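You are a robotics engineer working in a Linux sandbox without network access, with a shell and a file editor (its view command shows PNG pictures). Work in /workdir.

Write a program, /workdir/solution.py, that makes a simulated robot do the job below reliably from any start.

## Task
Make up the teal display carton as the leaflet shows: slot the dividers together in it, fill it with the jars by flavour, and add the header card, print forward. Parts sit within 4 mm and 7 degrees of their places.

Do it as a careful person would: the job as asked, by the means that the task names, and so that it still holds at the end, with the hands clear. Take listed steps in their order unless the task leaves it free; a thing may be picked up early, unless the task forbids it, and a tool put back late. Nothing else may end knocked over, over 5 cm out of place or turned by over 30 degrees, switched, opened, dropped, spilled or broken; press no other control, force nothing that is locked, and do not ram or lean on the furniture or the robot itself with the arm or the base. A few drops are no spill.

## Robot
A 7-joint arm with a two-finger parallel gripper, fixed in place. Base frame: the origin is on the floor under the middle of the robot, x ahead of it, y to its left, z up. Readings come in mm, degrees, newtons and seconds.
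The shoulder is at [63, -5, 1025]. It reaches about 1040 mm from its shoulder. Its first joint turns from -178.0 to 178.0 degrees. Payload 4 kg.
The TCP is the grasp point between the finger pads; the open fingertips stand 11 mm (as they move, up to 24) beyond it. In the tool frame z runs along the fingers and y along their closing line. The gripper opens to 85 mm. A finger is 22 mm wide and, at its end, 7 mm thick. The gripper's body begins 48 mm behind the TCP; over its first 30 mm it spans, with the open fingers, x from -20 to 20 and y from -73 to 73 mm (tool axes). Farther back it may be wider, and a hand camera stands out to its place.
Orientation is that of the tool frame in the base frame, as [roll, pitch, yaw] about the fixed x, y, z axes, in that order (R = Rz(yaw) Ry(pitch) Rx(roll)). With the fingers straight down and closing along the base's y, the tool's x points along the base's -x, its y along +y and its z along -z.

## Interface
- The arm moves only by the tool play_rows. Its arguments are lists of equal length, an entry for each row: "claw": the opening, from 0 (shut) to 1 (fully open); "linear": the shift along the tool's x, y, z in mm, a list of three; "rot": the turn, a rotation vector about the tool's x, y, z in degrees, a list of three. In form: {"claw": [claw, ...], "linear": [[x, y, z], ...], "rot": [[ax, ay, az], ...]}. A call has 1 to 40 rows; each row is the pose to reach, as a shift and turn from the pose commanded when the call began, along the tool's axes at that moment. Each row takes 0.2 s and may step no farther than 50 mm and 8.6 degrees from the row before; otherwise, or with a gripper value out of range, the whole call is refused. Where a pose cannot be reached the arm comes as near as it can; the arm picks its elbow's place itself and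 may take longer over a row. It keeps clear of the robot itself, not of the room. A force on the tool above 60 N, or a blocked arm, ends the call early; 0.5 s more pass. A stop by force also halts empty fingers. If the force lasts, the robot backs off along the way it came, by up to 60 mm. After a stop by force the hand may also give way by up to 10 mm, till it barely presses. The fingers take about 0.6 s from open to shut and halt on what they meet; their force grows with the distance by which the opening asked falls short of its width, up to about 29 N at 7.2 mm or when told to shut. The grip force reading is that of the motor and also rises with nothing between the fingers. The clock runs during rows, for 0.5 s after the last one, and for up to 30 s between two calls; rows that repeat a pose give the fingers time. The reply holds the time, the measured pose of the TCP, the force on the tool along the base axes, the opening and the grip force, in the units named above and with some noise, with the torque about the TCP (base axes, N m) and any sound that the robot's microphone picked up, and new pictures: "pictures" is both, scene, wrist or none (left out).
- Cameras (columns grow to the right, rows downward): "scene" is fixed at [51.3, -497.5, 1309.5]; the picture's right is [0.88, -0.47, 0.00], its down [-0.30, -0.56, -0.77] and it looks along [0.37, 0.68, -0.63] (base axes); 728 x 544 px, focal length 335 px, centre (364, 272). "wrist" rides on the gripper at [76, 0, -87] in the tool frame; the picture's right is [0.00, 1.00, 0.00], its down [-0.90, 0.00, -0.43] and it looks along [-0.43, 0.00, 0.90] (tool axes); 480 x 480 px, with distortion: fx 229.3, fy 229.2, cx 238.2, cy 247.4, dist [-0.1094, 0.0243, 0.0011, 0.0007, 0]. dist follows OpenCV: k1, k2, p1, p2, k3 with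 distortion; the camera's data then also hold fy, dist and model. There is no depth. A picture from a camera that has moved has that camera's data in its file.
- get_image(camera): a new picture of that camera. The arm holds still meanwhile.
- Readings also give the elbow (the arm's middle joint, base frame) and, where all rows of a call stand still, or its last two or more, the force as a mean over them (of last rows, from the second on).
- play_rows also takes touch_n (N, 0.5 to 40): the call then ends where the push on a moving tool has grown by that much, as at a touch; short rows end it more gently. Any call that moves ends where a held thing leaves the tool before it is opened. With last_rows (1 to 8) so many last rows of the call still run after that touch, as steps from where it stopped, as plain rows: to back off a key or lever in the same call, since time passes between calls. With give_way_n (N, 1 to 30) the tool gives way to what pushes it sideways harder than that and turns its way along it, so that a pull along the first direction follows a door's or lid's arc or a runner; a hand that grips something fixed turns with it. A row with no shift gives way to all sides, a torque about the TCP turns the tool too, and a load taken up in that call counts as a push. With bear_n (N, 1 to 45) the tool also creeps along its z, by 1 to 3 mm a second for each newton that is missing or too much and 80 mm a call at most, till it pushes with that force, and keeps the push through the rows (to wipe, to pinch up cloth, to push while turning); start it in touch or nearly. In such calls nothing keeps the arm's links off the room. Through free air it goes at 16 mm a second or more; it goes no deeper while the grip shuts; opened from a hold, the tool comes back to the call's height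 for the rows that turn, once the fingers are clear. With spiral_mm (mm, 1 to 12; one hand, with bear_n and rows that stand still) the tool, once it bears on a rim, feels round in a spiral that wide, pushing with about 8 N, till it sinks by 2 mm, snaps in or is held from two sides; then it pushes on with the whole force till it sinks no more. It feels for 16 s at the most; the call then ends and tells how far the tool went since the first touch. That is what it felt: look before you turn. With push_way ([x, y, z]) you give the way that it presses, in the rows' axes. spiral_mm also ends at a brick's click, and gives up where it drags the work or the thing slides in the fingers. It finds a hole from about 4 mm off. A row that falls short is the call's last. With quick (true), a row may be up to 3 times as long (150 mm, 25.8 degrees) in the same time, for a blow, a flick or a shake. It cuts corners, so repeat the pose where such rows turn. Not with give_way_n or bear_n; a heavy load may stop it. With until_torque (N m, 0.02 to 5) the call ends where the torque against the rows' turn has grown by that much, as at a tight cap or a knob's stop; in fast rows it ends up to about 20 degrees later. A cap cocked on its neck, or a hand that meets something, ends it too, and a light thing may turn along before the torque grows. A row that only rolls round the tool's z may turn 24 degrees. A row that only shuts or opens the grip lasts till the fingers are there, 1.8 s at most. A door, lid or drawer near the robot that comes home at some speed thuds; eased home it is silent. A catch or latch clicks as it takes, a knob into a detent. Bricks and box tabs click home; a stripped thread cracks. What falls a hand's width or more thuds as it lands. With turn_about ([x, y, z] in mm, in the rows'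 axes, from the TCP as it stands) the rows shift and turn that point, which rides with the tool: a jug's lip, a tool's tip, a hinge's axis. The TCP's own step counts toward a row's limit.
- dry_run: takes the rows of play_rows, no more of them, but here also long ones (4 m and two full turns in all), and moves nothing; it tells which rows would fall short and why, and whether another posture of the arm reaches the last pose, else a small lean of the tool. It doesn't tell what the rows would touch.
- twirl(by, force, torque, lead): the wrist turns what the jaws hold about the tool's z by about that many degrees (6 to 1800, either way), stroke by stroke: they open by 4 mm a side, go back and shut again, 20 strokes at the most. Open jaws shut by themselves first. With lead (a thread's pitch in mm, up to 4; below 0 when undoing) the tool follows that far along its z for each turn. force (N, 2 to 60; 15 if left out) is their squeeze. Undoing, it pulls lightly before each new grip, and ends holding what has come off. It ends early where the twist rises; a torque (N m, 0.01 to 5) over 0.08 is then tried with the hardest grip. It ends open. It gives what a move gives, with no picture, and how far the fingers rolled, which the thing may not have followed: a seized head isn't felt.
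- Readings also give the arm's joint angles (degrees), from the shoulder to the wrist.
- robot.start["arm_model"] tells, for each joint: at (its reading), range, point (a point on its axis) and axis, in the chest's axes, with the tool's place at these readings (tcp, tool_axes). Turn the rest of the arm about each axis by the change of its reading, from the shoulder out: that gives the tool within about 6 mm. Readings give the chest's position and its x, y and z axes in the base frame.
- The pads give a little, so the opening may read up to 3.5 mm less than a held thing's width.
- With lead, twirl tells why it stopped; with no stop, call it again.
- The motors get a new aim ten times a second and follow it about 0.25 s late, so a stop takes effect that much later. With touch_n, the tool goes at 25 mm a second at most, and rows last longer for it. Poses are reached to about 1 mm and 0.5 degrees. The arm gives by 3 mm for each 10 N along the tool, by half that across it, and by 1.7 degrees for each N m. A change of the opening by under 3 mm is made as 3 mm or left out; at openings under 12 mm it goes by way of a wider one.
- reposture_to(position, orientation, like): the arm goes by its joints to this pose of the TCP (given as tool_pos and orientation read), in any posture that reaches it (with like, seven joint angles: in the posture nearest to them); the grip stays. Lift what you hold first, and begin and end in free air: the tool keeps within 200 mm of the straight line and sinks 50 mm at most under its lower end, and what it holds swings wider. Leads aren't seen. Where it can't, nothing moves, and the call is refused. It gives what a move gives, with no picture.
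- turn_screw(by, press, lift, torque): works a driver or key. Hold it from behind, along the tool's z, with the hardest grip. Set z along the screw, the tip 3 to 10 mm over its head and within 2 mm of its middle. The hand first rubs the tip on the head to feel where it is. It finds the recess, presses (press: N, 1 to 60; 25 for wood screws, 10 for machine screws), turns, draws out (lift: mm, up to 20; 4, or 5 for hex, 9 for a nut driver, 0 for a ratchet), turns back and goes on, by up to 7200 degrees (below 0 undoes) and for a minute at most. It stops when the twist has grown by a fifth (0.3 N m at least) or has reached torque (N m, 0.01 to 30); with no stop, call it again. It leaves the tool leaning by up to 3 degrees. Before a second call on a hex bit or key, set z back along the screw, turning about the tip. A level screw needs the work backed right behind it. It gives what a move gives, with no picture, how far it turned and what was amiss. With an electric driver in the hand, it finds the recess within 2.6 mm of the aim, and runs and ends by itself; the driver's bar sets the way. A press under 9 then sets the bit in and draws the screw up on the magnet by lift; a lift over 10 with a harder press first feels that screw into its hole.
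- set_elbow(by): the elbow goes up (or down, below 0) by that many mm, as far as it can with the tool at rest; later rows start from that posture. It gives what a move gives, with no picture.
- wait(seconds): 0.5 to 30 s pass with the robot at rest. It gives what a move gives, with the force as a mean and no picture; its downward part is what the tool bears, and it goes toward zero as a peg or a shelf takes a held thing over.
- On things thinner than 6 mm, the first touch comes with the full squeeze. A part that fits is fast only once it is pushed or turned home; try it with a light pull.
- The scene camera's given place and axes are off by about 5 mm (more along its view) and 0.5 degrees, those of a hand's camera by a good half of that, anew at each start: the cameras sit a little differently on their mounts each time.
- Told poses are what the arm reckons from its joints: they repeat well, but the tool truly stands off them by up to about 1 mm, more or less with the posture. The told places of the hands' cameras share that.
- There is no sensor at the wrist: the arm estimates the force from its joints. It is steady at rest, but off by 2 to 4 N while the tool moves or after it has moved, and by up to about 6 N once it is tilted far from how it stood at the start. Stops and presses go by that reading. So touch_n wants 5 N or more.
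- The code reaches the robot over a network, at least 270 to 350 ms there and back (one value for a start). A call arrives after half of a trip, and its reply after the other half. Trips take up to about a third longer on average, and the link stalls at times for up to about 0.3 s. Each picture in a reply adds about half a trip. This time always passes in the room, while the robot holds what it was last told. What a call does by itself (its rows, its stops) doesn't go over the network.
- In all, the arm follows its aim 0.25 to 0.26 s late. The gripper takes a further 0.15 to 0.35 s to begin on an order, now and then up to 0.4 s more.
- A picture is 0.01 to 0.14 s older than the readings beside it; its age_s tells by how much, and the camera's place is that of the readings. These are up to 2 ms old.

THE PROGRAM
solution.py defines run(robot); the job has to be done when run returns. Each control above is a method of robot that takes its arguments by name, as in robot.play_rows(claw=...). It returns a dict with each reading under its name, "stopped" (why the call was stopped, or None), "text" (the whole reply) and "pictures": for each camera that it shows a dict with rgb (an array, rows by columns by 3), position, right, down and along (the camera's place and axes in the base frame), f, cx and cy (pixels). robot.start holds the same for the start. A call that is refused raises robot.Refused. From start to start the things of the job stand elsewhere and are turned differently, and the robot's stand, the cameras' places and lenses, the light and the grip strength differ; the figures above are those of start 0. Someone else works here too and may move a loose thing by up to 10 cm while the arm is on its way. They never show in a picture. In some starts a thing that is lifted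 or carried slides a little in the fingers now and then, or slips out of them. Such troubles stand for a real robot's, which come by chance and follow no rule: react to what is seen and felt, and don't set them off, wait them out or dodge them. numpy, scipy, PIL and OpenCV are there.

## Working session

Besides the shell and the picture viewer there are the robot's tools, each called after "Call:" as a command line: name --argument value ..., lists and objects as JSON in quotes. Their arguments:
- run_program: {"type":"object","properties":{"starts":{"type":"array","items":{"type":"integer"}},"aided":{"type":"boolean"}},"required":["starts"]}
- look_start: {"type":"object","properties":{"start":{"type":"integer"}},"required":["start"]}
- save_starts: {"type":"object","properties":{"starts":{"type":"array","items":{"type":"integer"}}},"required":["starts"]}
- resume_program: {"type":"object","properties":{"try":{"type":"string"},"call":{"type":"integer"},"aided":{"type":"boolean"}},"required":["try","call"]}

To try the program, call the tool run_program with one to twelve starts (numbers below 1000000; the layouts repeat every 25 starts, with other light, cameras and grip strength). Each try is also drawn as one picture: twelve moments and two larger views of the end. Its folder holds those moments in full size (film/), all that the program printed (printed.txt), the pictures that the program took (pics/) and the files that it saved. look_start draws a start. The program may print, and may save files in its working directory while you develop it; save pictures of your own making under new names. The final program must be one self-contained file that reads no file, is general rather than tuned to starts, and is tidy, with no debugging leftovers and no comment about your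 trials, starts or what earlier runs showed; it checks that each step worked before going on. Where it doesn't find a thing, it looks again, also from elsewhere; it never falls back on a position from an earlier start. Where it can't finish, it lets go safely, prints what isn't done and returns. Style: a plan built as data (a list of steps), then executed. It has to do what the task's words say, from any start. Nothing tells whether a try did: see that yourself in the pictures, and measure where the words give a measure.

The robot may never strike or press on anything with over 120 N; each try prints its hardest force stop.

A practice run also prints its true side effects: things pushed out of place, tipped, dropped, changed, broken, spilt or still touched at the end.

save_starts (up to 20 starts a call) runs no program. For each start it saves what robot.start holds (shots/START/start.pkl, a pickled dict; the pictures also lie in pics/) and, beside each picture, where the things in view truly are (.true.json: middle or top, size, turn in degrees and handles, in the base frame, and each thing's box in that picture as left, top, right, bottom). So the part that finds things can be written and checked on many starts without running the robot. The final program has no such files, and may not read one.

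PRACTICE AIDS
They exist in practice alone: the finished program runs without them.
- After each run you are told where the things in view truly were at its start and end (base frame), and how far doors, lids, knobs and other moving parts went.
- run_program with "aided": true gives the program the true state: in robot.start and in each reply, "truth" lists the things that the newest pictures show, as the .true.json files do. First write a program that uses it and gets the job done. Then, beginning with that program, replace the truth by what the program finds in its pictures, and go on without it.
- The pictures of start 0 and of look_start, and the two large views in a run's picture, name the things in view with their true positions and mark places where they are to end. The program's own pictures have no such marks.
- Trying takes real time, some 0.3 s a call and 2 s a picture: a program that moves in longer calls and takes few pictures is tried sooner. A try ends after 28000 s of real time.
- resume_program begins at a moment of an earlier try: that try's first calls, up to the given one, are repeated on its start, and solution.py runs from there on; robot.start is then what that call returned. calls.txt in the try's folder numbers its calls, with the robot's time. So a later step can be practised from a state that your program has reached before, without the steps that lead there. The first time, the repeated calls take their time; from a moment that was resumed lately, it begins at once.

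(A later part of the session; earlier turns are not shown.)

```bash
cd /workdir && cat src/d_arm.py src/f_looking.py
```

```text
# ---------------------------------------------------------------------- arm

# The hand's frame is the tool's turned over: x to the camera's side, z to the wrist.
TURN_OVER = np.diag([1.0, -1.0, -1.0, 1.0])
FULL_OPEN = 85.0


class Setback(Exception):
    """A step did not work; it may be tried again after a fresh look at the bench."""


class Jam(Setback):
    """A part did not go in; it may be tried again at once."""


def fingertip(opening):
    """How far the fingertips stand beyond the TCP."""
    return np.sqrt(57.15 ** 2 - (opening / 2 - 5) ** 2) - 32.7


def strokes(corners, spacing):
    """Points along the lines from corner to corner."""
    corners = np.asarray(corners, float)
    return np.vstack([np.linspace(a, b, 2 + int(np.linalg.norm(b - a) / spacing)) for a, b in zip(corners, corners[1:])])


def box_points(low, high, spacing):
    corners = list(itertools.product(*zip(low, high)))
    return np.vstack([strokes(pair, spacing) for pair in itertools.combinations(corners, 2)
                      if np.count_nonzero(np.subtract(*pair)) == 1])


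def hand_points(opening):
    """The outline of the fingers, their linkage, the camera and the wrist in the hand's frame."""
    half, tip = opening / 2, fingertip(opening)
    swing = np.radians(33.6) - np.arcsin((half - 5) / 57.15)
    knuckle = (13.5, 38.6 + 31.8 * np.cos(swing), 83.6 - 31.8 * np.sin(swing))
    finger = strokes([(0, half, -tip), (11, half, -tip), (11, half + 7.5, -tip), (0, half + 7.5, -tip),
                      (11, half + 7.5, -tip), (11, half + 8, 32 - tip), (13.5, half + 13, 37 - tip),
                      (13.5, half + 24.5, 45 - tip), knuckle, (13.5, knuckle[1], 100)], 3)
    parts = [finger * (sx, sy, 1) for sx in (-1, 1) for sy in (-1, 1)]
    parts += [box_points(low, high, 6) for low, high in (((58, -22, 78), (104, 22, 122)), ((30, -48, 130), (85, 48, 165)),
                                                         ((-65, -18, 72), (-35, 18, 130)))]
    parts += [heading(np.arange(0, 360, 10)) * radius + Z * z
              for z, radius in ((68, 36), (85, 39), (105, 39), (135, 47), (170, 47), (220, 47))]
    return np.vstack(parts)


class Arm:
    """Moves the hand to poses in the base frame and keeps the latest readings."""

    def __init__(self, robot):
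        self.robot = robot
        model = robot.start["arm_model"]
        joints = np.array(model["point"] + [model["tcp"]], float)
        self.shoulder = np.array(robot.start["chest position"]) + (*joints[0, :2], joints[1, 2])
        self.upper, self.fore, self.neck = (np.linalg.norm(joints[k + 2] - joints[k]) for k in (1, 3, 5))
        self.correction = np.eye(4)
        self.take(robot.start)
        self.aim, self.claw = self.hand, min(self.opening, FULL_OPEN)
        self.mount = inverse(self.hand) @ self.look().told

    def take(self, reply):
        self.reply, self.opening = reply, reply["opening"]
        self.hand = pose(reply["tool_pos"])
        self.hand[:3, :3] = Rotation.from_euler("xyz", reply["orientation"], degrees=True).as_matrix()
        self.hand = self.hand @ TURN_OVER
        if "wrist" in reply.get("pictures", {}):
            self.view = View(reply["pictures"]["wrist"], self.opening, self.correction)

    def azimuth(self, place):
        return bearing(place - self.shoulder)

    def wrist(self, hand):
        """The wrist's middle, from the shoulder."""
        return apply(hand, Z * self.neck) - self.shoulder

    def spare_reach(self, hand):
        return self.upper + self.fore - 11 - np.linalg.norm(self.wrist(hand))

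    def strain(self, hand):
        """How awkward a pose is with the elbow up; infinite where it is out of reach."""
        spare, wrist = self.spare_reach(hand), self.wrist(hand)
        span = np.linalg.norm(wrist)
        if spare < 0 or span < 255:
            return np.inf
        out = wrist / span
        along = (span ** 2 + self.upper ** 2 - self.fore ** 2) / (2 * span)
        elbow = out * along + unit(Z - out * out[2]) * np.sqrt(self.upper ** 2 - along ** 2)
        forearm = unit(wrist - elbow) @ hand[:3, :3]
        bend, roll = np.degrees(np.arccos(-forearm[2])), abs(bearing(forearm))
        if bend > 114 or roll > 162:
            return np.inf
        return max(0, 30 - spare) / 10 + max(0, 30 - bend) / 4 + max(0, bend - 100) / 7 + (roll / 110) ** 4

    def within_reach(self, hand):
        """The pose, drawn toward the robot as far as is needed to reach it."""
        while self.spare_reach(hand) < 0 and np.linalg.norm(self.wrist(hand)[:2]) > 300:
            hand = pose(-2 * unit(self.wrist(hand) * (1, 1, 0))) @ hand
        return hand

    def viewpoint(self, target, yaw, slant, distance):
        """The pose that shows a target clear of the fingers, along a line of sight that slants toward yaw."""
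        sight = unit(self.mount[:3, :3] @ (0, -0.25, 1))
        hand = pose(yaw=yaw, tilt=slant - np.degrees(np.arcsin(sight[0])))
        return pose(target - apply(hand, origin(self.mount) + sight * distance)) @ hand

    def line(self, start, end, step=40.0, turn=7.5):
        """Poses from start to end, turning the way that keeps the last joint off its stop."""
        ends = []
        for hand in (start, end):
            yaw, tilt, lean = angles(hand)
            outward = self.azimuth(origin(hand))
            ends.append(np.array([*origin(hand), outward + wrap(yaw - outward), tilt, lean]))
        change = ends[1] - ends[0]
        count = int(np.ceil(max(np.linalg.norm(change[:3]) / step, np.linalg.norm(change[3:]) / turn) - 1e-6))
        return [pose(v[:3], *v[3:]) for v in np.linspace(*ends, count + 1)[1:]]

    def play(self, poses, look=False, **options):
        """Goes through the poses, one a row.  Tells whether it got to the last."""
        poses = list(poses) or [self.aim]
        poses += poses[-1:] * (2 if look else 0)
        for first in range(0, len(poses), 40):
            rows = poses[first:first + 40]
            steps = [TURN_OVER @ inverse(self.aim) @ hand @ TURN_OVER for hand in rows]
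            if look and first + 40 >= len(poses):
                options["pictures"] = "wrist"
            self.take(self.robot.play_rows(claw=[self.claw / FULL_OPEN] * len(rows),
                                           linear=[origin(step).tolist() for step in steps],
                                           rot=[turn_of(step).tolist() for step in steps], **options))
            miss = inverse(rows[-1]) @ self.hand
            dbg('      miss', origin(miss), turn_of(miss))  #dbg
            if self.reply["stopped"] or np.linalg.norm(origin(miss)) > 4 or np.linalg.norm(turn_of(miss)) > 2:
                self.aim = self.hand
                return False
            self.aim = rows[-1] @ twist(0.2 * origin(miss), 0.2 * turn_of(miss))
        return True

    def move(self, goal, step=40.0, turn=7.5, **options):
        return self.play(self.line(self.aim, goal, step, turn), **options)

    def feel(self, goal, force=8.0, **options):
        """A slow move that ends at a touch."""
        return self.move(goal, step=4.0, turn=2.0, touch_n=force, **options)

    def lower(self, goal, step=4.0, force=8.0):
        """Goes over a goal and slowly down to it, ending at a touch."""
        over = raised(goal, origin(self.aim)[2] - origin(goal)[2])
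        return self.play(self.line(self.aim, over, 4.0, 2.0) + [over] + self.line(over, goal, step), touch_n=force)

    def grip(self, opening, look=False):
        self.claw = opening
        self.play([self.aim] * 2, look)

    def look(self):
        self.view = View(self.robot.get_image(camera="wrist")["pictures"]["wrist"], self.opening, self.correction)
        return self.view

    def raise_elbow(self):
        """Brings the elbow back up where it has swung far to one side."""
        out, elbow = unit(self.wrist(self.hand)), np.array(self.reply["elbow"]) - self.shoulder
        swung, up = elbow - out * (elbow @ out), unit(Z - out * out[2])
        if unit(swung) @ up < 0.8 and abs(self.reply["joint angles"][6]) < 110:
            self.take(self.robot.set_elbow(by=float(np.linalg.norm(swung) * up[2] - swung[2])))

    def face(self, azimuth):
        """Takes the ready posture: elbow up, hand high and the last joint in mid range."""
        ready = pose(self.shoulder + heading(azimuth) * 400 + Z * 65, azimuth)
        turned = Rotation.from_matrix((ready @ TURN_OVER)[:3, :3]).as_euler("xyz", degrees=True)
        try:
            self.take(self.robot.reposture_to(position=origin(ready).tolist(), orientation=turned.tolist(),
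                                              like=[azimuth, 15, 0, 80, 0, 85, 0]))
            self.aim = ready if gap(ready, self.hand)[0] < 2 else self.hand
        except self.robot.Refused:
            self.move(ready)


# ------------------------------------------------------------------ looking

# Wide views, as: turn from the carton's azimuth, distance short of the carton, tilt of the hand.
LOOKOUTS = ((0, 170, 35), (30, 170, 35), (-5, 230, 5), (-22, 170, 35),
            (25, 200, 12), (18, 60, 40), (-14, 60, 35), (-35, 200, 12))
# Close views of the carton, as: turn of the hand from its azimuth, slant of the line of sight.
CARTON_VIEWS = ((70, 18), (70, -12), (0, -8), (-70, -12), (-70, 18))


class Scout:
    """Takes the hand about the bench and keeps track of the things on it."""

    def __init__(self, robot):
        self.robot, self.arm, self.bench = robot, Arm(robot), Bench()
        self.held = None

    def travel(self, goal, look=False):
        arm = self.arm
        points = hand_points(max(arm.opening, arm.claw))
        if self.held:
            points = np.vstack([points, outline(self.held)])
        else:
            arm.raise_elbow()
        arrived = arm.play(plan_route(arm, goal, points, self.bench.solids(), 30 if self.held else 42), look)
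        self.check_hold()
        if not arrived:
            raise Setback("the hand did not get where it should")
        return arm.view

    def check_hold(self):
        if self.held and self.arm.opening < max(self.held.size[1] - 10, 1.0):
            name, self.held = self.held.name, None
            raise Setback(f"the {name} has slipped out of the fingers")

    def in_the_way(self):
        """The solids that may hide something from the hand's camera."""
        return self.bench.parts() + ([self.held.solid(self.arm.hand)] if self.held else [])

    def lookout(self, near, turn, short, tilt):
        arm = self.arm
        azimuth, distance = arm.azimuth(near) + turn, np.linalg.norm((near - arm.shoulder)[:2])
        place = arm.shoulder * (1, 1, 0) + heading(azimuth) * max(distance - short, 330) + Z * (self.bench.table + 350)
        return self.travel(arm.within_reach(pose(place, azimuth, tilt)), look=True)

    def inspect(self, target, yaws, slants, distance):
        """A close view of a target from the easiest of the given directions; earlier ones are preferred."""
        arm, solids, points = self.arm, self.bench.solids(), hand_points(self.arm.claw)
        hands = [arm.within_reach(arm.viewpoint(target, yaw, slant, distance + more))
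                 for more in (0, 40, 90) for slant in slants for yaw in yaws]
        costs = [arm.strain(hand) + crowding(clearance(apply(hand, points), solids), 8) + 4 * k / len(hands)
                 for k, hand in enumerate(hands)]
        return self.travel(hands[int(np.argmin(costs))], look=True)

    def spot_carton(self):
        """Roughly where the carton is, from the fixed camera or else from a look round."""
        near = spot_carton(View(self.robot.get_image(camera="scene")["pictures"]["scene"]))
        for azimuth in (0, -50, -100, 50, 100, 150):
            if near is None:
                self.arm.face(azimuth)
                near = spot_carton(self.lookout(self.arm.shoulder + heading(azimuth) * 600, 0, 170, 35))
        if near is None:
            raise Setback("the carton is not in sight")
        return near

    def find_carton(self, view, near):
        """The carton's frame from a wide view, turned as nearly as it can be like the last one."""
        bench = self.bench
        carton = search_carton(view, near * (1, 1, 0), bench.table)
        if carton is None:
            return None
        if bench.carton is not None:
            carton = carton @ pose(yaw=90 * round((yaw_of(bench.carton) - yaw_of(carton)) / 90))
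        carton, agreed = fit_carton(view, carton, [part.solid(carton) for part in bench.contents],
                                    rise=5.0 if bench.carton is None else 0.01)
        dbg('find_carton', carton, agreed)  #dbg
        return carton if agreed > 0.45 else None

    def measure_carton(self, _):
        """Finds the empty carton and its front, and how the hand's camera sits on its mount."""
        arm, bench = self.arm, self.bench
        near = self.spot_carton()
        arm.face(arm.azimuth(near))
        arm.claw = 0.0
        views = [self.relocate_carton(near)]
        rim = apply(bench.carton, Z * CARTON[2])
        for turn, slant in CARTON_VIEWS:
            hand = arm.viewpoint(rim, arm.azimuth(rim) + turn, slant, 255)
            views.append(self.travel(arm.within_reach(hand), look=True))
        carton = calibrate(views, bench.carton, [])[1]
        carton, lead = face_carton(views[1:], carton)
        correction, carton, agreed = calibrate(views, carton, [])
        dbg('calibrated', origin(correction), turn_of(correction), carton, lead, agreed)  #dbg
        if lead < 0.25 or agreed[1:].min() < 0.5:
            raise Setback("the views of the carton disagree")
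        arm.correction, bench.carton = correction, carton

    def note_block(self, views):
        bench = self.bench
        block = search_block(views, origin(bench.carton), 520, bench.table, bench.stock)
        if block is None:
            return False
        block, _, agreed = fit_block(sorted(views, key=lambda view: np.linalg.norm(view.eye - origin(block))), block, bench.stock, [])
        dbg('note_block', block, agreed)  #dbg
        if agreed.mean() > 0.35:
            bench.block = block
        return agreed.mean() > 0.35

    def note_jars(self, views):
        """Notes the loose jars that the views show.  Tells whether they are all there."""
        bench = self.bench
        filled = [part.solid(bench.carton) for part in bench.contents if part.kind in COLUMNS]
        lids = [(place, flavour) for score, place, flavour in search_lids(views, origin(bench.carton), 560, bench.table + JAR[2])
                if score > 0.43 and clearance(place[None], filled) > 0]
        dbg('note_jars', *[f'{f[0]} {p[:2].round()}' for p, f in lids])  #dbg
        bench.jars, missing = [], 0
        for flavour in COLUMNS:
            due = len(ROWS) - sum(part.kind == flavour for part in bench.contents)
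            feet = [place - Z * JAR[2] for place, seen in lids if seen == flavour][:due]
            bench.jars += [Part(flavour, pose(foot + Z * CARTON_FLOOR * (Solid(bench.carton, CARTON).distance(foot + Z) < 0)))
                           for foot in feet]
            missing += due - len(feet)
        return not missing

    def relocate_carton(self, near):
        """Finds the carton in a wide view, which it returns."""
        for lookout in LOOKOUTS:
            view = self.lookout(near, *lookout)
            carton = self.find_carton(view, near)
            if carton is not None:
                self.bench.carton = carton
                return view
        raise Setback("the carton is not in sight")

    def survey(self, _=None):
        """Looks over the bench, from one place after another, until all the things are found."""
        bench = self.bench
        self.arm.claw = 0.0
        views, block_seen = [self.relocate_carton(origin(bench.carton))], not bench.stock
        for lookout in LOOKOUTS[1:]:
            views.append(self.lookout(origin(bench.carton), *lookout))
            if len(views) >= 3:
                block_seen = block_seen or self.note_block(views)
                if self.note_jars(views) and block_seen:
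                    return
        raise Setback("some jars are not in sight" if block_seen else "the cards are not in sight")

    def sight_carton(self):
        """The carton's frame, brought up to date from the latest picture."""
        bench = self.bench
        carton, agreed = fit_carton(self.arm.view, bench.carton, self.in_the_way(), empty=not bench.contents)
        dbg('sight_carton', carton, 'moved', inverse(bench.carton) @ carton, agreed)  #dbg
        if agreed < 0.45:
            raise Setback("the carton is not where it was")
        bench.carton = carton
        return carton

    def sight_block(self, views):
        bench = self.bench
        block, seats, agreed = fit_block(views, bench.block, bench.stock, replace(bench, block=None).solids())
        dbg('sight_block', block, 'moved', inverse(bench.block) @ block, agreed, np.array([s[0, 3] for s in seats]), np.array([angles(s)[2] for s in seats]))  #dbg
        if agreed.mean() < 0.45:
            raise Setback("the cards are not where they were")
        bench.block = block
        for part, seat in zip(bench.stock, seats):
            part.seat = seat

    def sight_jar(self, view, jar, holder=np.eye(4)):
        """Brings a standing jar's place up to date from a close view."""
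        top = apply(holder @ jar.seat, Z * JAR[2])
        lids = [place for score, place, flavour in search_lids([view], top, 60, top[2])
                if flavour == jar.kind and np.linalg.norm(place - top) < 10]
        seen, agreed = fit_lid(view, lids[0]) if lids else (top, 0.0)
        dbg('sight_jar', jar.kind, seen, 'moved', seen - top, agreed)  #dbg
        if agreed < 0.5:
            raise Setback(f"the {jar.name} is not where it was")
        jar.seat = inverse(holder) @ pose((seen - top) * (1, 1, 0)) @ holder @ jar.seat
```

```bash
cd /workdir && cat src/g_packing.py src/z_debug.py build.py
```

```text
# ------------------------------------------------------------------ packing

@dataclass
class Slot:
    """How a card is fed into a slot, one corner after the other."""
    depth: float
    span: float     # between the two corners
    sway: float     # each corner sways sideways so far as it sinks, until it catches
    lead: float     # the first corner keeps so far from its end of the slot,
    push: float     # and is then pushed so far against that end, to make room for the second

    def frame(self, along, first, second):
        """The card's frame from the slot's mouth, with each corner given as (across, height)."""
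        (across, height), (yaw, cant) = np.add(first, second) / 2, np.degrees(np.subtract(second, first) / self.span)
        return pose((along, across, height), yaw, cant)

    def sinking(self):
        count = 51 if self.sway else 5
        return list(zip(self.sway * np.sin(np.arange(count) * np.pi / 5), np.linspace(3, -4, count)))

    def first_corner(self):
        return ([self.frame(self.lead, (y, z), (y, z + 11)) for y, z in self.sinking()]
                + [self.frame(along, (0, -6), (0, 5)) for along in np.linspace(self.lead, -self.push, 7)])

    def second_corner(self, along):
        return ([self.frame(along, (0, -6), corner) for corner in self.sinking()]
                + [self.frame(along + 0.2 * self.push, (0, z), (0, z)) for z in (-6, -7.5, -9)])


SLOTS = {"brown": Slot(ENTRY, 174, 2.8, 1.0, 3.5), "white": Slot(ENTRY, 164, 0, 4, 3),
         "header": Slot(ENTRY, 160, 3.2, 6, 4), "block": Slot(BLOCK[2] - BLOCK_FLOOR, BLOCK[0], 3.2, 0, 0)}


class Packer(Scout):
    """Carries out the steps of the plan."""

    def __init__(self, robot):
        super().__init__(robot)
        self.carton_home = None
        self.taken_from = None

    def rise(self, height):
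        self.arm.move(self.arm.within_reach(raised(self.arm.aim, height)), step=10)

    def grasp(self, hand, part):
        """Comes down on a part from above and shuts the fingers on it."""
        arm, width = self.arm, part.size[1]
        opening = arm.claw
        if not arm.lower(hand):
            self.rise(50)
            raise Setback(f"the fingers met something on their way to the {part.name}")
        arm.grip(0.0)
        dbg('grasp', part.name, arm.opening)  #dbg
        if not max(width - 5, 1.0) < arm.opening < width + 2.5:
            self.let_go(opening)
            raise Setback(f"the fingers did not shut on the {part.name}")

    def let_go(self, opening):
        self.arm.grip(opening)
        self.held = None
        self.rise(50)

    def height_over(self, hand):
        return origin(self.arm.hand)[2] - origin(hand)[2]

    def grasp_card(self, card, choose):
        """Measures a card in the block and grips it in the way that choose picks from its grips."""
        arm, bench = self.arm, self.bench
        arm.claw = CARD_OPENING
        top = apply(bench.block @ card.seat, Z * (card.size[2] - 15))
        side = self.inspect(top, yaw_of(bench.block) + np.array([90, 120, 60]), (22, 14), 230)
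        self.sight_block([side])
        grip = choose(card_grips(arm, bench, card))
        if grip.hand is None:
            raise Setback(f"the {card.name} is out of reach")
        above = card.size[2] + 38 - origin(grip.hand)[2]
        self.sight_block([side, self.travel(raised(bench.block @ card.seat @ grip.hand, above), look=True)])
        self.grasp(bench.block @ card.seat @ grip.hand, card)
        return grip

    def pick_card(self, card, holder, seats):
        """Draws a card out of the block by a grip that also suits one of the seats of a holder."""
        arm, bench = self.arm, self.bench
        grip = self.grasp_card(card, lambda grips: card_placing(arm, holder, seats, grips, bench.solids(card)))
        hand = inverse(bench.block @ card.seat) @ arm.hand
        self.held = Part(card.kind, inverse(pose(origin(hand) * (1, 0, 1), angles(grip.hand)[0], angles(hand)[1])))
        bench.stock.remove(card)
        straight = bench.block @ upright(card.seat) @ grip.hand
        arm.play(arm.line(arm.aim, straight, 4) + arm.line(straight, raised(straight, SLOTS["block"].depth + HOVER), 8))

    def bring_card(self, holder, seats, slot):
        """Carries the held card over the handiest of a holder's seats, which it returns, and takes a picture."""
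        grip = card_placing(self.arm, holder, seats, [Grip(0, inverse(self.held.seat))], self.bench.solids())
        if grip.hand is None:
            raise Setback(f"the place for the {self.held.name} is out of reach")
        self.travel(raised(holder @ grip.seat @ grip.hand, slot.depth + HOVER), look=True)
        dbg('HELD', self.held.kind, self.arm.hand @ self.held.seat @ pose(Z * self.held.size[2] / 2))  #dbg
        return grip.seat

    def square_card(self, rest):
        """Presses the held card's edge on a flat, which squares it and tells how far it has slid in the fingers."""
        arm = self.arm
        hand = rest @ inverse(self.held.seat)
        arm.lower(raised(hand, -8), step=2, force=11)
        self.check_hold()
        slid = self.height_over(hand)
        dbg('squared', slid)  #dbg
        self.rise(10 - min(slid, 0))
        if slid < -4:
            raise Setback(f"there is nothing under the {self.held.name}")
        self.held.seat = self.held.seat @ pose(-Z * slid)

    def feed(self, seat, slot, frames, look=False):
        arm = self.arm
        path = [raised(seat, slot.depth) @ frame @ inverse(self.held.seat) for frame in frames]
        return arm.play(arm.line(arm.aim, path[0], 3, 1) + path, look, touch_n=11)

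    def slot_in(self, locate, slot):
        """Feeds the held card into a slot, pushes it home and lets go.  locate gives the seat after a picture."""
        arm, seat = self.arm, locate()
        self.square_card(seat @ pose((9, 8, 0) if self.held.kind == "white" else (0, -4.5, 0)))
        if self.feed(seat, slot, slot.first_corner(), look=True):
            seat = locate()
            along = origin(inverse(seat) @ arm.aim @ self.held.seat)[0] + 0.2 * slot.push
            if self.feed(seat, slot, slot.second_corner(along)):
                arm.feel(raised(seat @ inverse(self.held.seat), -3.5), force=10)
        self.check_hold()
        short = self.height_over(seat @ inverse(self.held.seat))
        dbg('slot_in short', short)  #dbg
        if short > 3:
            arm.look()  #dbg
            self.rise(slot.depth + HOVER - short)
            raise Jam(f"the {self.held.name} did not go in")
        self.let_go(CARD_OPENING)

    def add_card(self, goal):
        bench, slot = self.bench, SLOTS[goal.kind]
        if not self.held:
            cards = [card for card in bench.stock if card.kind == goal.kind]
            if not cards:
                raise Setback(f"no {goal.name} is left in the block")
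            self.pick_card(cards[0], bench.carton, seats_of(goal))
        seat = self.bring_card(bench.carton, seats_of(goal), slot)
        self.slot_in(lambda: self.sight_carton() @ seat, slot)
        bench.contents.append(goal)

    def draw_block(self, _):
        """Where the header is out of reach, draws the block a little nearer by the divider in its middle."""
        arm, bench = self.arm, self.bench
        pull, turn = block_draw(arm, bench)
        dbg('block_draw', pull, turn)  #dbg
        if not pull:
            return
        card = bench.stock[0]
        grip = self.grasp_card(card, lambda grips: card_placing(arm, block_path(bench.block, pull, turn)[-1],
                                                                [card.seat], grips, []))
        arm.play([block @ card.seat @ grip.hand for block in block_path(bench.block, pull, turn)], touch_n=12)
        block = arm.hand @ inverse(card.seat @ grip.hand)
        bench.block = pose((*origin(block)[:2], bench.table), yaw_of(block))
        self.let_go(CARD_OPENING)

    def set_header_aside(self, _):
        """Moves the header to an empty slot of the block: next to it the hand has no room over the last divider."""
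        bench = self.bench
        if not self.held:
            self.pick_card(bench.stock[-1], bench.block, SPARE_SLOTS)
        seat = self.bring_card(bench.block, SPARE_SLOTS, SLOTS["block"])
        self.slot_in(lambda: bench.block @ seat, SLOTS["block"])
        bench.stock.append(Part("header", seat))

    def grasp_jar(self, jar, hand, opening, holder=np.eye(4)):
        self.arm.claw = JAR_OPENING
        view = self.travel(raised(holder @ jar.seat @ hand @ pose(-15 * X), 55), look=True)
        self.sight_jar(view, jar, holder)
        if opening != JAR_OPENING:
            self.arm.grip(opening)
        self.grasp(holder @ jar.seat @ hand, jar)

    def pick_jar(self, goal):
        arm, bench = self.arm, self.bench
        for opening in (JAR_OPENING, JAR_RELEASE):
            grips = {jar: jar_grip(arm, bench, jar, goal, opening) for jar in bench.jars if jar.kind == goal.kind}
            jar = min(grips, key=grips.get, default=None)
            if jar and np.isfinite(grips[jar].cost):
                self.grasp_jar(jar, grips[jar].hand, opening)
                self.held, self.taken_from = Part(jar.kind, inverse(grips[jar].hand)), jar
                bench.jars.remove(jar)
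                return
        raise Setback(f"no {goal.name} is within reach")

    def put_jar_back(self):
        """Stands the held jar where it was taken from, to take a fresh grip."""
        hand = self.taken_from.seat @ inverse(self.held.seat)
        self.travel(raised(hand, 2 * HOVER))
        self.arm.lower(raised(hand, -2), step=3, force=6)
        self.let_go(JAR_RELEASE)
        self.bench.jars.append(self.taken_from)

    def add_jar(self, goal):
        arm, bench = self.arm, self.bench
        if not self.held:
            self.pick_jar(goal)
        hold = inverse(self.held.seat)
        hand = goal.seat @ pose(yaw=jar_placing(arm, bench, goal, hold)[1]) @ hold
        self.travel(raised(bench.carton @ hand, JAR[2] + HOVER), look=True)
        dbg('HELD', self.held.kind, self.arm.hand @ self.held.seat @ pose(Z * self.held.size[2] / 2))  #dbg
        arm.lower(raised(self.sight_carton() @ hand, -1.5))
        self.check_hold()
        short = self.height_over(bench.carton @ hand)
        dbg('jar short', short)  #dbg
        if short > 22:
            self.rise(JAR[2] + HOVER - short)
            self.put_jar_back()
            raise Jam(f"the {goal.name} did not go in")
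        self.let_go(JAR_RELEASE)
        bench.contents.append(replace(goal))

    def drag_carton(self, shift):
        """Slides the filled carton over the table by its middle jar."""
        arm, bench = self.arm, self.bench
        jar = min((part for part in bench.contents if part.kind in COLUMNS), key=lambda p: np.linalg.norm(origin(p.seat)))
        hold = jar_hold(6)
        yaw = best_heading(arm, bench.carton @ jar.seat, hold, np.arange(0, 360, 7.5), JAR_RELEASE, bench.solids(jar), -1)[1]
        self.grasp_jar(jar, pose(yaw=yaw) @ hold, JAR_RELEASE, bench.carton)
        start = arm.hand
        arm.feel(pose(shift + 2 * unit(shift) + Z) @ arm.aim, force=20)
        moved = (origin(arm.hand) - origin(start)) * (1, 1, 0)
        arm.move(pose(-2 * unit(shift) - Z) @ arm.aim)
        bench.carton = pose(moved - 2 * unit(shift)) @ bench.carton
        self.let_go(JAR_RELEASE)
        self.check_display(None)

    def draw_carton(self, _):
        shift = carton_draw(self.arm, self.bench)
        dbg('carton_draw', shift)  #dbg
        if shift.any():
            self.carton_home = origin(self.bench.carton)
            self.drag_carton(shift)

    def return_carton(self, _):
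        if self.carton_home is not None:
            self.drag_carton(0.9 * (self.carton_home - origin(self.bench.carton)))

    def check_display(self, _):
        arm, bench = self.arm, self.bench
        arm.claw = 0.0
        middle = apply(bench.carton, Z * CARTON[2])
        view = self.inspect(middle, arm.azimuth(middle) + np.array([0, 45, -45]), (0, -8), 280)
        carton = self.find_carton(view, middle)
        if carton is None:
            raise Setback("the carton is not where it should be")
        bench.carton = carton


def run(robot):
    robot = Recorder(robot)  #dbg
    packer = Packer(robot)
    for number, step in enumerate(PLAN):
        dbg('=====', step.text)  #dbg
        setback = None
        for attempt in range(4):
            try:
                if setback and not isinstance(setback, Jam) and number > 1:
                    packer.relocate_carton(origin(packer.bench.carton)) if packer.held else packer.survey()
                getattr(packer, step.action)(step.part)
                break
            except Setback as trouble:
                setback = trouble
                print(f"Could not {step.text}: {setback}")
                if "in sight" in str(setback) or "left in" in str(setback): return  #dbg
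        else:
            return
    print("The display is made up.")

import pickle, time, traceback, builtins
np.set_printoptions(suppress=True, precision=2, linewidth=250)
_LOG = [None]
def _fmt(x):
    if isinstance(x, np.ndarray) and x.shape == (4, 4):
        return '<' + ' '.join(f'{v:.1f}' for v in origin(x)) + '|' + ' '.join(f'{v:.1f}' for v in angles(x)) + '>'
    if isinstance(x, np.ndarray) and x.ndim == 1:
        return '[' + ' '.join(f'{v:.2f}'.rstrip('0').rstrip('.') for v in x) + ']'
    if isinstance(x, (float, np.floating)):
        return f'{x:.2f}'
    return str(x)
def dbg(*a):
    if _LOG[0]: builtins.print(*map(_fmt, a), file=_LOG[0])
def print(*a, **k):
    dbg('PRINT', *a); builtins.print(*a, **k)
class Recorder:
    def __init__(s, robot):
        s._r = robot; s.start = robot.start; s.Refused = robot.Refused; s.n = 0; s.seen = {}
        s.replay = type(robot).__name__ == 'Replay'
        if not s.replay:
            _LOG[0] = open('log.txt', 'w', buffering=1)
            s.f = open('replies.pkl', 'wb'); s.save('start', {}, robot.start)
        s.truth(robot.start)
    def save(s, name, kw, r):
        if s.replay: return
        r = dict(r)
        r['pictures'] = {c: dict(p, rgb=cv2.imencode('.png', np.asarray(p['rgb']))[1]) for c, p in (r.get('pictures') or {}).items()}
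        pickle.dump((name, kw, r), s.f); s.f.flush()
    def truth(s, r):
        t = r.get('truth') or []
        if isinstance(t, dict): t = t.get('things', [])
        for x in t:
            key = (x['name'], tuple(x.get('centre', ())), x.get('yaw'), x.get('tilt'))
            if key not in s.seen and any(w in x['name'] for w in ('jar', 'strip', 'header', 'carton')):
                s.seen[key] = 1; dbg('      TRUE', *key)
    def __getattr__(s, name):
        f = getattr(s._r, name)
        def call(**kw):
            r = f(**kw); s.n += 1; s.save(name, kw, r)
            if 'tool_pos' in r:
                dbg(f'  #{s.n}', name[:5], len(kw.get('claw', ())), 'T' * ('touch_n' in kw) + 'P' * bool(r.get('pictures')), f"t{r['time']:.0f}", np.array(r['tool_pos']), 'F', np.array(r['wrist_force']), 'op', r['opening'],
                    'q', np.round(r['joint angles']), (r['stopped'] or '')[:70], r.get('sound') or '')
            else:
                dbg(f'  #{s.n}', name, 'P')
            s.truth(r)
            return r
        return call
import glob,sys,re
final='final' in sys.argv
src=''.join(open(f).read() for f in sorted(glob.glob('/workdir/src/[a-y]_*.py')))
if final: src=''.join(l for l in src.splitlines(True) if not l.rstrip().endswith('#dbg'))
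else: src+=open('/workdir/src/z_debug.py').read()
compile(src,'solution.py','exec')
open('/workdir/solution.py','w').write(src.rstrip()+'\n'); print(len(src.splitlines()),'lines')
```

```bash
cd /workdir && cat src/c_vision.py
```

```text
# ------------------------------------------------------------------- vision

class View:
    """A picture with its camera.  The opening is given for the hand's camera only."""

    def __init__(self, picture, opening=None, correction=np.eye(4)):
        self.rgb = np.asarray(picture["rgb"], np.float32)
        self.focal = np.array([picture["f"], picture.get("fy", picture["f"])])
        self.centre = np.array([picture["cx"], picture["cy"]])
        self.distortion = np.array(picture.get("dist", np.zeros(5)), float)
        self.told = pose(picture["position"])
        axes = np.column_stack([picture["right"], picture["down"], picture["along"]])
        self.told[:3, :3] = Rotation.from_matrix(axes).as_matrix()
        self.frame = self.told @ correction
        self.opening = opening

    @property
    def eye(self):
        return origin(self.frame)

    def project(self, points):
        local = (points - self.eye) @ self.frame[:3, :3]
        x, y = (np.clip(local[..., k] / np.maximum(local[..., 2], 1e-3), -4, 4) for k in (0, 1))
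        k1, k2, p1, p2, k3 = self.distortion
        r = x * x + y * y
        gain = 1 + r * (k1 + r * (k2 + r * k3))
        bent = [x * gain + 2 * p1 * x * y + p2 * (r + 2 * x * x), y * gain + 2 * p2 * x * y + p1 * (r + 2 * y * y)]
        return np.stack(bent, -1) * self.focal + self.centre

    def shows(self, pixels):
        """Which pixels are in the picture and clear of the gripper."""
        rows, columns = self.rgb.shape[:2]
        inside = ((pixels > 5) & (pixels < (columns - 6, rows - 6))).all(-1)
        if self.opening is None:
            return inside
        x, y = np.moveaxis((pixels - self.centre) / self.focal, -1, 0)
        off_finger = np.maximum(np.abs(np.abs(x) - (self.opening / 2 + 4) / 122) - 0.11, 0)
        return inside & (y < np.minimum(0.06 + 1.5 * off_finger, 0.2 + 0.3 * off_finger))

    def colours(self, pixels):
        flat = pixels.reshape(len(pixels), -1, 2).astype(np.float32)
        found = cv2.remap(self.rgb, flat, None, cv2.INTER_LINEAR, borderMode=cv2.BORDER_REPLICATE)
        return found.reshape(pixels.shape[:-1] + (3,))

    def measure(self, points, quality):
        """A quality of the colour seen at each point; NaN where it is out of sight."""
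        pixels = self.project(points)
        return np.where(self.shows(pixels), quality(self.colours(pixels)), np.nan)

    def hidden(self, points, solids, margin=0.0):
        rays = points[:, None] + unit(self.eye - points)[:, None] * np.arange(3, 200, 2.5)[:, None]
        covered = np.zeros(len(points), bool)
        for solid in solids:
            covered |= solid.distance(rays).min(1) < margin
        return covered


def ramp(value, low, high):
    return np.clip((value - low) / (high - low), 0, 1)


def hsv(rgb):
    flat = cv2.cvtColor(np.asarray(rgb, np.float32).reshape(-1, 1, 3) / 255, cv2.COLOR_RGB2HSV)
    return np.moveaxis(flat.reshape(np.shape(rgb)), -1, 0)


def teal(rgb):
    hue, saturation, value = hsv(rgb)
    return ramp(np.abs(hue - 180), 30, 20) * ramp(saturation, 0.2, 0.4) * ramp(value, 0.03, 0.08)


def yellow(rgb):
    hue, saturation, value = hsv(rgb)
    return ramp(np.abs(hue - 64), 20, 13) * ramp(saturation, 0.35, 0.55) * ramp(value, 0.1, 0.2)


def white(rgb):
    _, saturation, value = hsv(rgb)
    return ramp(saturation, 0.3, 0.15) * ramp(value, 0.2, 0.4)


def mean_seen(values, missing=0.0):
    """The mean over the first axis that leaves out NaN."""
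    count = np.isfinite(values).sum(0)
    return np.where(count > 0, np.nansum(values, 0) / np.maximum(count, 1), missing)


class Chart:
    """A square grid over the table, on which patterns are searched for."""

    def __init__(self, middle, span, step):
        ticks = np.arange(-span, span + step, step)
        self.step = step
        self.points = np.stack(np.meshgrid(middle[0] + ticks, middle[1] + ticks, [0.0], indexing="ij"), -1)[:, :, 0]

    def layer(self, views, quality, height):
        return np.array([view.measure(self.points + Z * height, quality) for view in views], np.float32)

    def shifted(self, layer, offset):
        shift = np.float32([[1, 0, -offset[1] / self.step], [0, 1, -offset[0] / self.step]])
        return cv2.warpAffine(layer, shift, layer.shape[::-1])

    def search(self, probes, yaws):
        """The best score, place and yaw for probes given as (layer, points, weight)."""
        best = (-np.inf, None, None)
        probes = [(np.float32(layer * weight / len(points)), points) for layer, points, weight in probes]
        for yaw in yaws:
            right, back = heading(yaw), heading(yaw + 90)
            score = sum(self.shifted(layer, x * right + y * back) for layer, points in probes for x, y in points)
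            if score.max() > best[0]:
                best = (score.max(), self.points[np.unravel_index(score.argmax(), score.shape)], yaw)
        return best


# How red, green and blue change when an edge is crossed in its outward direction.
DARKER, LIGHTER = (-0.33, -0.33, -0.33), (0.33, 0.33, 0.33)
OFF_TEAL, OFF_WHITE, OFF_YELLOW = (0.8, -0.2, -0.2), (0.8, 0.0, -0.8), (0.0, -0.3, 0.8)


def edge(start, end, outward, change, count):
    """Samples of a straight edge, as rows of point, half stretch, outward direction and change of colour."""
    start, run = np.array(start, float), np.subtract(end, start)
    points = start + (np.arange(count)[:, None] + 0.5) / count * run
    stretch = unit(run) * min(3.0, 0.4 * np.linalg.norm(run) / count)
    return np.hstack([points, np.tile(np.concatenate([stretch, outward, change]), (count, 1))])


def peak(slope, offsets, reach):
    """Where each row of slopes peaks within reach, and how high."""
    rows = np.arange(len(slope))
    top = np.where(np.abs(offsets) <= reach, slope, -np.inf).argmax(1)
    before, at, after = (slope[rows, top + k] for k in (-1, 0, 1))
    shift = np.clip(0.5 * (before - after) / np.minimum(before - 2 * at + after, -1e-6), -1, 1)
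    return offsets[top] + shift * (offsets[1] - offsets[0]), np.where((at >= before) & (at >= after), at, 0)


class Trace:
    """The places where a view shows the sampled edges of a thing, within reach pixels of where they should be."""

    def __init__(self, view, frame, edges, reach):
        points = apply(frame, edges[:, :3])
        pixels = view.project(points)
        along = view.project(points + edges[:, 3:6] @ frame[:3, :3].T) - pixels
        outward = view.project(points + edges[:, 6:9] @ frame[:3, :3].T) - pixels
        normals = unit(along[:, ::-1] * (1, -1))
        normals *= np.sign((normals * outward).sum(1, keepdims=True))
        offsets = np.arange(-reach - 2, reach + 2.1, 0.25)
        grid = (pixels[:, None, None] + offsets[:, None, None] * normals[:, None, None]
                + np.linspace(-1, 1, 5)[:, None] * along[:, None, None])
        profiles = (view.colours(grid).mean(2) * edges[:, None, 9:]).sum(-1)
        found, strength = peak(4 * gaussian_filter1d(profiles, 2.0, order=1), offsets, reach)
        shown = view.shows(pixels)
        good = shown & (strength > 4)
        self.view, self.expected = view, shown.sum()
        self.points, self.normals = edges[good, :3], normals[good]
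        self.pixels = (pixels + found[:, None] * normals)[good]

    def misses(self, frame):
        return ((self.view.project(apply(frame, self.points)) - self.pixels) * self.normals).sum(1)


def fit_edges(sights, place, spread, reaches):
    """Fits parameters, which start at zero, so that edges lie where the views show them.

    A sight is a view with edge samples; place(parameters) gives a frame for each.
    Returns the parameters and, for each sight, how many samples agree and how many should.
    """
    values = np.zeros(len(spread))
    for reach in reaches:
        traces = [Trace(view, frame, edges, reach) for (view, edges), frame in zip(sights, place(values))]

        def misses(trial):
            found = np.concatenate([trace.misses(frame) for trace, frame in zip(traces, place(trial))])
            soft = reach / 5
            return np.concatenate([np.sign(found) * soft * np.sqrt(np.log1p((found / soft) ** 2)), trial / spread])

        values = least_squares(misses, values, x_scale=spread, max_nfev=25).x
    agreed = [(np.abs(trace.misses(frame)) < 0.9).sum() for trace, frame in zip(traces, place(values))]
    return values, np.array(agreed), np.array([trace.expected for trace in traces])


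def in_sight(view, frame, edges, solids, margin=0.0):
    """The edge samples that no solid hides; the first is kept so that there always is one."""
    keep = ~view.hidden(apply(frame, edges[:, :3]), solids, margin)
    keep[0] = True
    return edges[keep]


def spot_carton(view):
    """Roughly where a view shows a teal patch of the carton's size within the arm's reach."""
    chart = Chart((0, 0), 1150, 10)
    patch = mean_seen(chart.layer([view], teal, TABLE + CARTON[2] / 2))
    distance = np.linalg.norm(chart.points, axis=-1)
    inside = list(itertools.product((-60, -30, 0, 30, 60), repeat=2))
    around = 190 * heading(np.arange(0, 360, 20))[:, :2]
    score, place, _ = chart.search([(patch * (distance > 200) * (distance < 1000), inside, 1), (patch, around, -1)], [0])
    return place if score > 0.3 else None


def search_carton(view, near, table):
    """The carton's frame, up to quarter turns, from its outline."""
    chart = Chart(near, 270, 3)
    rim, foot = (chart.layer([view], teal, height)[0] for height in (table + CARTON[2], table))

    def square(half):
        return [p for s in (-half, half) for t in np.linspace(-85, 85, 7) for p in ((s, t), (t, s))]

    probes = [(np.nan_to_num(rim - 0.4), square(89), 1), (np.nan_to_num(0.4 - np.fmin(rim, foot)), square(97), 1)]
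    score, place, yaw = chart.search(probes, np.arange(0, 90, 2))
    return pose(place + Z * table, yaw) if score > 0.3 else None


def carton_edges(eye, empty):
    """The edges of the carton's rim, for an eye given in the carton's frame."""
    (wide, deep), top = np.array(CARTON[:2]) / 2, CARTON[2]
    found = []
    for s in (-1, 1):
        found.append(edge((s * wide, 4 - deep, top), (s * wide, deep - 4, top), s * X,
                          OFF_TEAL if s * eye[0] < wide else DARKER, 24))
        found.append(edge((4 - wide, s * deep, top), (wide - 4, s * deep, top), s * Y,
                          OFF_TEAL if s * eye[1] < deep else DARKER, 24))
        slot = HEADER_Y + s * SLOT / 2
        found.append(edge((-76, slot, top), (76, slot, top), -s * Y, DARKER, 12))
        for k in (-1, 0, 1):
            x, y = k * CELL, GRID_Y + k * CELL
            found.append(edge((s * INSIDE, y - 22, top), (s * INSIDE, y + 22, top), -s * X, DARKER, 3))
            found.append(edge((x - 22, GRID_Y + s * INSIDE, top), (x + 22, GRID_Y + s * INSIDE, top), -s * Y, DARKER, 3))
        for row, side in itertools.product((-1, 1) if empty else (), (-1, 1)):
            y = GRID_Y + (row * CELL + side * SLOT) / 2
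            found.append(edge((s * (INSIDE + 1.5), y, top), (s * (INSIDE + 5), y, top), -side * Y, DARKER, 2))
    return np.vstack(found)


def carton_sight(view, carton, solids, empty):
    edges = carton_edges(apply(inverse(carton), view.eye), empty)
    return view, in_sight(view, carton, edges, solids, 1.5)


def fit_carton(view, carton, solids=(), empty=False, rise=0.01):
    """The carton's frame refined in one view, and the share of its edges that agree."""
    def place(v):
        return [carton @ pose(v[:3], v[3])]

    values, agreed, expected = fit_edges([carton_sight(view, carton, solids, empty)], place,
                                         np.array([10, 10, rise, 5]), (8, 4, 2))
    return place(values)[0], agreed[0] / max(expected[0], 40)


def face_carton(views, carton, solids=()):
    """The quarter turn of a frame that puts the header's slot at the back, and by how much it stands out."""
    scores = []
    for quarter in range(4):
        frame, dips = carton @ pose(yaw=90 * quarter), []
        lines = apply(frame, [[(x, y, CARTON[2]) for y in np.arange(80, 92.1, 0.5)] for x in np.arange(-72, 73, 6)])
        for view in views:
            light = view.measure(lines, lambda rgb: rgb[..., 1] + 5)
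            light = light[np.isfinite(light).all(1) & ~view.hidden(lines[:, 4], solids)]
            walls = np.minimum(light[:, :9].max(1), light[:, 16:22].max(1))
            dips.extend(1 - light[:, 9:16].min(1) / walls)
        scores.append(np.median(dips) if len(dips) > 5 else 0.0)
    return carton @ pose(yaw=90 * int(np.argmax(scores))), np.diff(np.sort(scores))[-1]


def calibrate(views, carton, solids):
    """How the hand's camera truly sits on its mount, and the carton's frame, from views of the empty carton."""
    def place(v):
        for view in views:
            view.frame = view.told @ twist(v[4:7], v[7:])
        return [carton @ pose(v[:3], v[3])] * len(views)

    sights = [carton_sight(view, carton, solids, True) for view in views]
    values, agreed, expected = fit_edges(sights, place, np.array([10, 10, 5, 5, 4, 4, 6, 0.5, 0.5, 0.5]), (9, 5, 3, 2))
    return twist(values[4:7], values[7:]), place(values)[0], agreed / np.maximum(expected, 40)


def search_block(views, near, span, table, stock):
    """Roughly the frame of the block, from the header's print and the white dividers in it."""
    chart = Chart(near, span, 5)

    def common(quality, height):
        layers = chart.layer(views, quality, table + height)
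        return mean_seen(layers) ** 2 * ramp(np.isfinite(layers).sum(0), 0, min(len(views), 2))

    def along(kind, places, back=0.0):
        return [origin(card.seat)[:2] + (x, back) for card in stock if card.kind == kind for x in places]

    face, ends = (-70, -45, -15, 15, 45, 70), (-95, 95)
    print_, band, strips = common(yellow, 108), common(teal, 126), common(white, 52)
    probes = [(print_, along("header", face, -4), 1.5), (print_, along("header", ends), -0.5),
              (band, along("header", face, -5), 1.0), (band, along("header", ends), -0.5),
              (strips, along("white", face), 1.0), (strips, along("white", ends), -0.5),
              (strips, along("brown", face), -0.5)]
    score, place, yaw = chart.search([probe for probe in probes if probe[1]], np.arange(0, 360, 3))
    return pose(place + Z * table, yaw) if score > 1.0 else None


def card_edges(kind, eye):
    """The top and the ends of an upright card, for an eye given in the card's frame."""
    length, thick, top = CARDS[kind]
    front = np.sign(eye[1]) or 1.0
    found = []
    for s in (-1, 1):
        if s == front or kind != "brown":
            found.append(edge((6 - length / 2, s * thick / 2, top), (length / 2 - 6, s * thick / 2, top),
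                              s * Y, DARKER, 14))
        x, y = s * length / 2, thick / 2 * (front if s * eye[0] < length / 2 else -front)
        if abs(eye[1]) < 0.12 * (eye[2] - top):
            continue
        if kind == "header":
            found.append(edge((x, y, 20), (x, y, 105), s * X, OFF_YELLOW, 8))
            found.append(edge((x, y, 115), (x, y, top - 5), s * X, OFF_TEAL, 4))
        else:
            found.append(edge((x, y, 15), (x, y, top - 5), s * X, OFF_WHITE if kind == "white" else LIGHTER, 5))
    return np.vstack(found)


def search_lean(views, block, seat):
    """The header's frame in the block, leant so that the white top edge and the teal band under it are met."""
    def score(trial):
        def seen(quality, y, z):
            points = apply(block @ trial, [(x, y, z) for x in range(-70, 71, 5)])
            return mean_seen(np.concatenate([view.measure(points, quality) for view in views]))
        top = CARDS["header"][2]
        return seen(white, 0, top) + seen(teal, -1.5, top - 5) - seen(teal, 4, top)

    return max((leaning(upright(seat), lean) for lean in np.arange(-6, 6.1, 0.25)), key=score)


def fit_block(views, block, cards, solids):
    """The block's frame, the frames of its cards and the share of each card's edges that agree.

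    Each card may slide along its slot and lean in it.
    """
    starts = [search_lean(views[:1], block, card.seat) if card.kind == "header" else upright(card.seat) for card in cards]

    def seats(v):
        return [leaning(seat @ pose(X * slide), lean) for seat, (slide, lean) in zip(starts, v[3:].reshape(-1, 2))]

    def base(v):
        return block @ pose((v[0], v[1], 0), v[2])

    bodies = [Solid(block @ seat, card.size) for card, seat in zip(cards, starts)]
    sights = [(view, in_sight(view, body.frame, card_edges(card.kind, apply(inverse(body.frame), view.eye)),
                              [other for other in bodies if other is not body] + list(solids), 1.0))
              for view in views for card, body in zip(cards, bodies)]
    spread = np.array([4, 4, 3] + [v for card in cards for v in ((2.0, 3.0) if card.kind == "header" else (0.7, 0.6))])
    values, agreed, expected = fit_edges(sights, lambda v: [base(v) @ seat for seat in seats(v)] * len(views),
                                         spread, (5, 3, 2))
    agreed, expected = (count.reshape(len(views), -1).sum(0) for count in (agreed, expected))
    return base(values), seats(values), agreed / np.maximum(expected, 8)


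def flavour_of(colour):
    hue, saturation, value = hsv(colour)
    names = [name for name, (low, high) in LID_HUES.items() if low <= hue < high]
    return names[0] if names and saturation > 0.12 and value > 0.2 else None


def search_lids(views, near, span, height):
    """Round, evenly coloured lids at a height, as (score, place, flavour), the clearest first."""
    chart = Chart(near, span, 2)
    spokes = heading(np.arange(0, 360, 11.25))
    disc = cv2.getStructuringElement(cv2.MORPH_ELLIPSE, (19, 19)).astype(np.float32)
    disc /= disc.sum()
    scores, colours = [], []
    for view in views:
        pixels = view.project(chart.points + Z * height)
        flat = cv2.GaussianBlur(view.colours(pixels), (0, 0), 0.7)
        dx, dy = np.gradient(flat, axis=(0, 1))
        steep = np.sqrt((dx * dx + dy * dy).sum(-1))
        ring = 0
        for spoke in spokes[:len(spokes) // 2]:
            across = ((dx * spoke[0] + dy * spoke[1]) ** 2).sum(-1) / (steep ** 2 + 25)
            ring = ring + sum(chart.shifted(np.float32(across), s * spoke * LID_RADIUS) for s in (-1, 1))
        rough = cv2.filter2D(np.float32(steep ** 2 / (steep ** 2 + 50)), -1, disc)
        whole = cv2.blur(np.float32(view.shows(pixels)), (25, 25)) > 0.85
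        scores.append(np.where(whole, ring / len(spokes) - rough, np.nan))
        colours.append(np.where(whole[..., None], cv2.filter2D(flat, -1, disc), np.nan))
    slack = [np.where(np.isfinite(one), maximum_filter(np.nan_to_num(one), 3), np.nan) for one in scores]
    score, colour = mean_seen(np.array(slack)) + 0.05 * mean_seen(np.array(scores)), mean_seen(np.array(colours))
    peaks = np.argwhere((score == maximum_filter(score, 31)) & (score > 0.3))
    lids = [(score[i, j], chart.points[i, j] + Z * height, flavour_of(colour[i, j])) for i, j in peaks]
    return sorted((lid for lid in lids if lid[2]), key=lambda lid: -lid[0])


def fit_lid(view, middle):
    """The middle of a lid's top refined in one view, and the share of its rim that agrees."""
    def rim(v):
        return view.project(middle + (v[0], v[1], 0) + heading(np.arange(0, 360, 6.0)) * (LID_RADIUS + v[2]))

    values = np.zeros(3)
    for reach in (5, 3, 2):
        pixels = rim(values)
        normals = unit(rim(values + Z) - pixels)
        offsets = np.arange(-reach - 3, reach + 2.1, 0.25)
        grid = (pixels[:, None, None] + offsets[:, None, None] * normals[:, None, None]
                + np.linspace(-1.5, 1.5, 4)[:, None] * (normals[:, ::-1] * (1, -1))[:, None, None])
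        profiles = view.colours(grid).mean(2)
        unlike = np.linalg.norm(profiles - profiles[:, :6].mean(1, keepdims=True), axis=-1)
        found, strength = peak(4 * gaussian_filter1d(70 * np.tanh(unlike / 70), 2.0, order=1), offsets, reach)
        shown = view.shows(pixels)
        good, seen = shown & (strength > 5), pixels + found[:, None] * normals

        def misses(trial):
            return np.concatenate([((rim(trial) - seen) * normals).sum(1)[good], trial / (10, 10, 0.3)])

        values = least_squares(misses, values, loss="soft_l1", f_scale=0.5).x
    return middle + (values[0], values[1], 0), (np.abs(misses(values)[:-3]) < 1.3).sum() / max(shown.sum(), 25)
```

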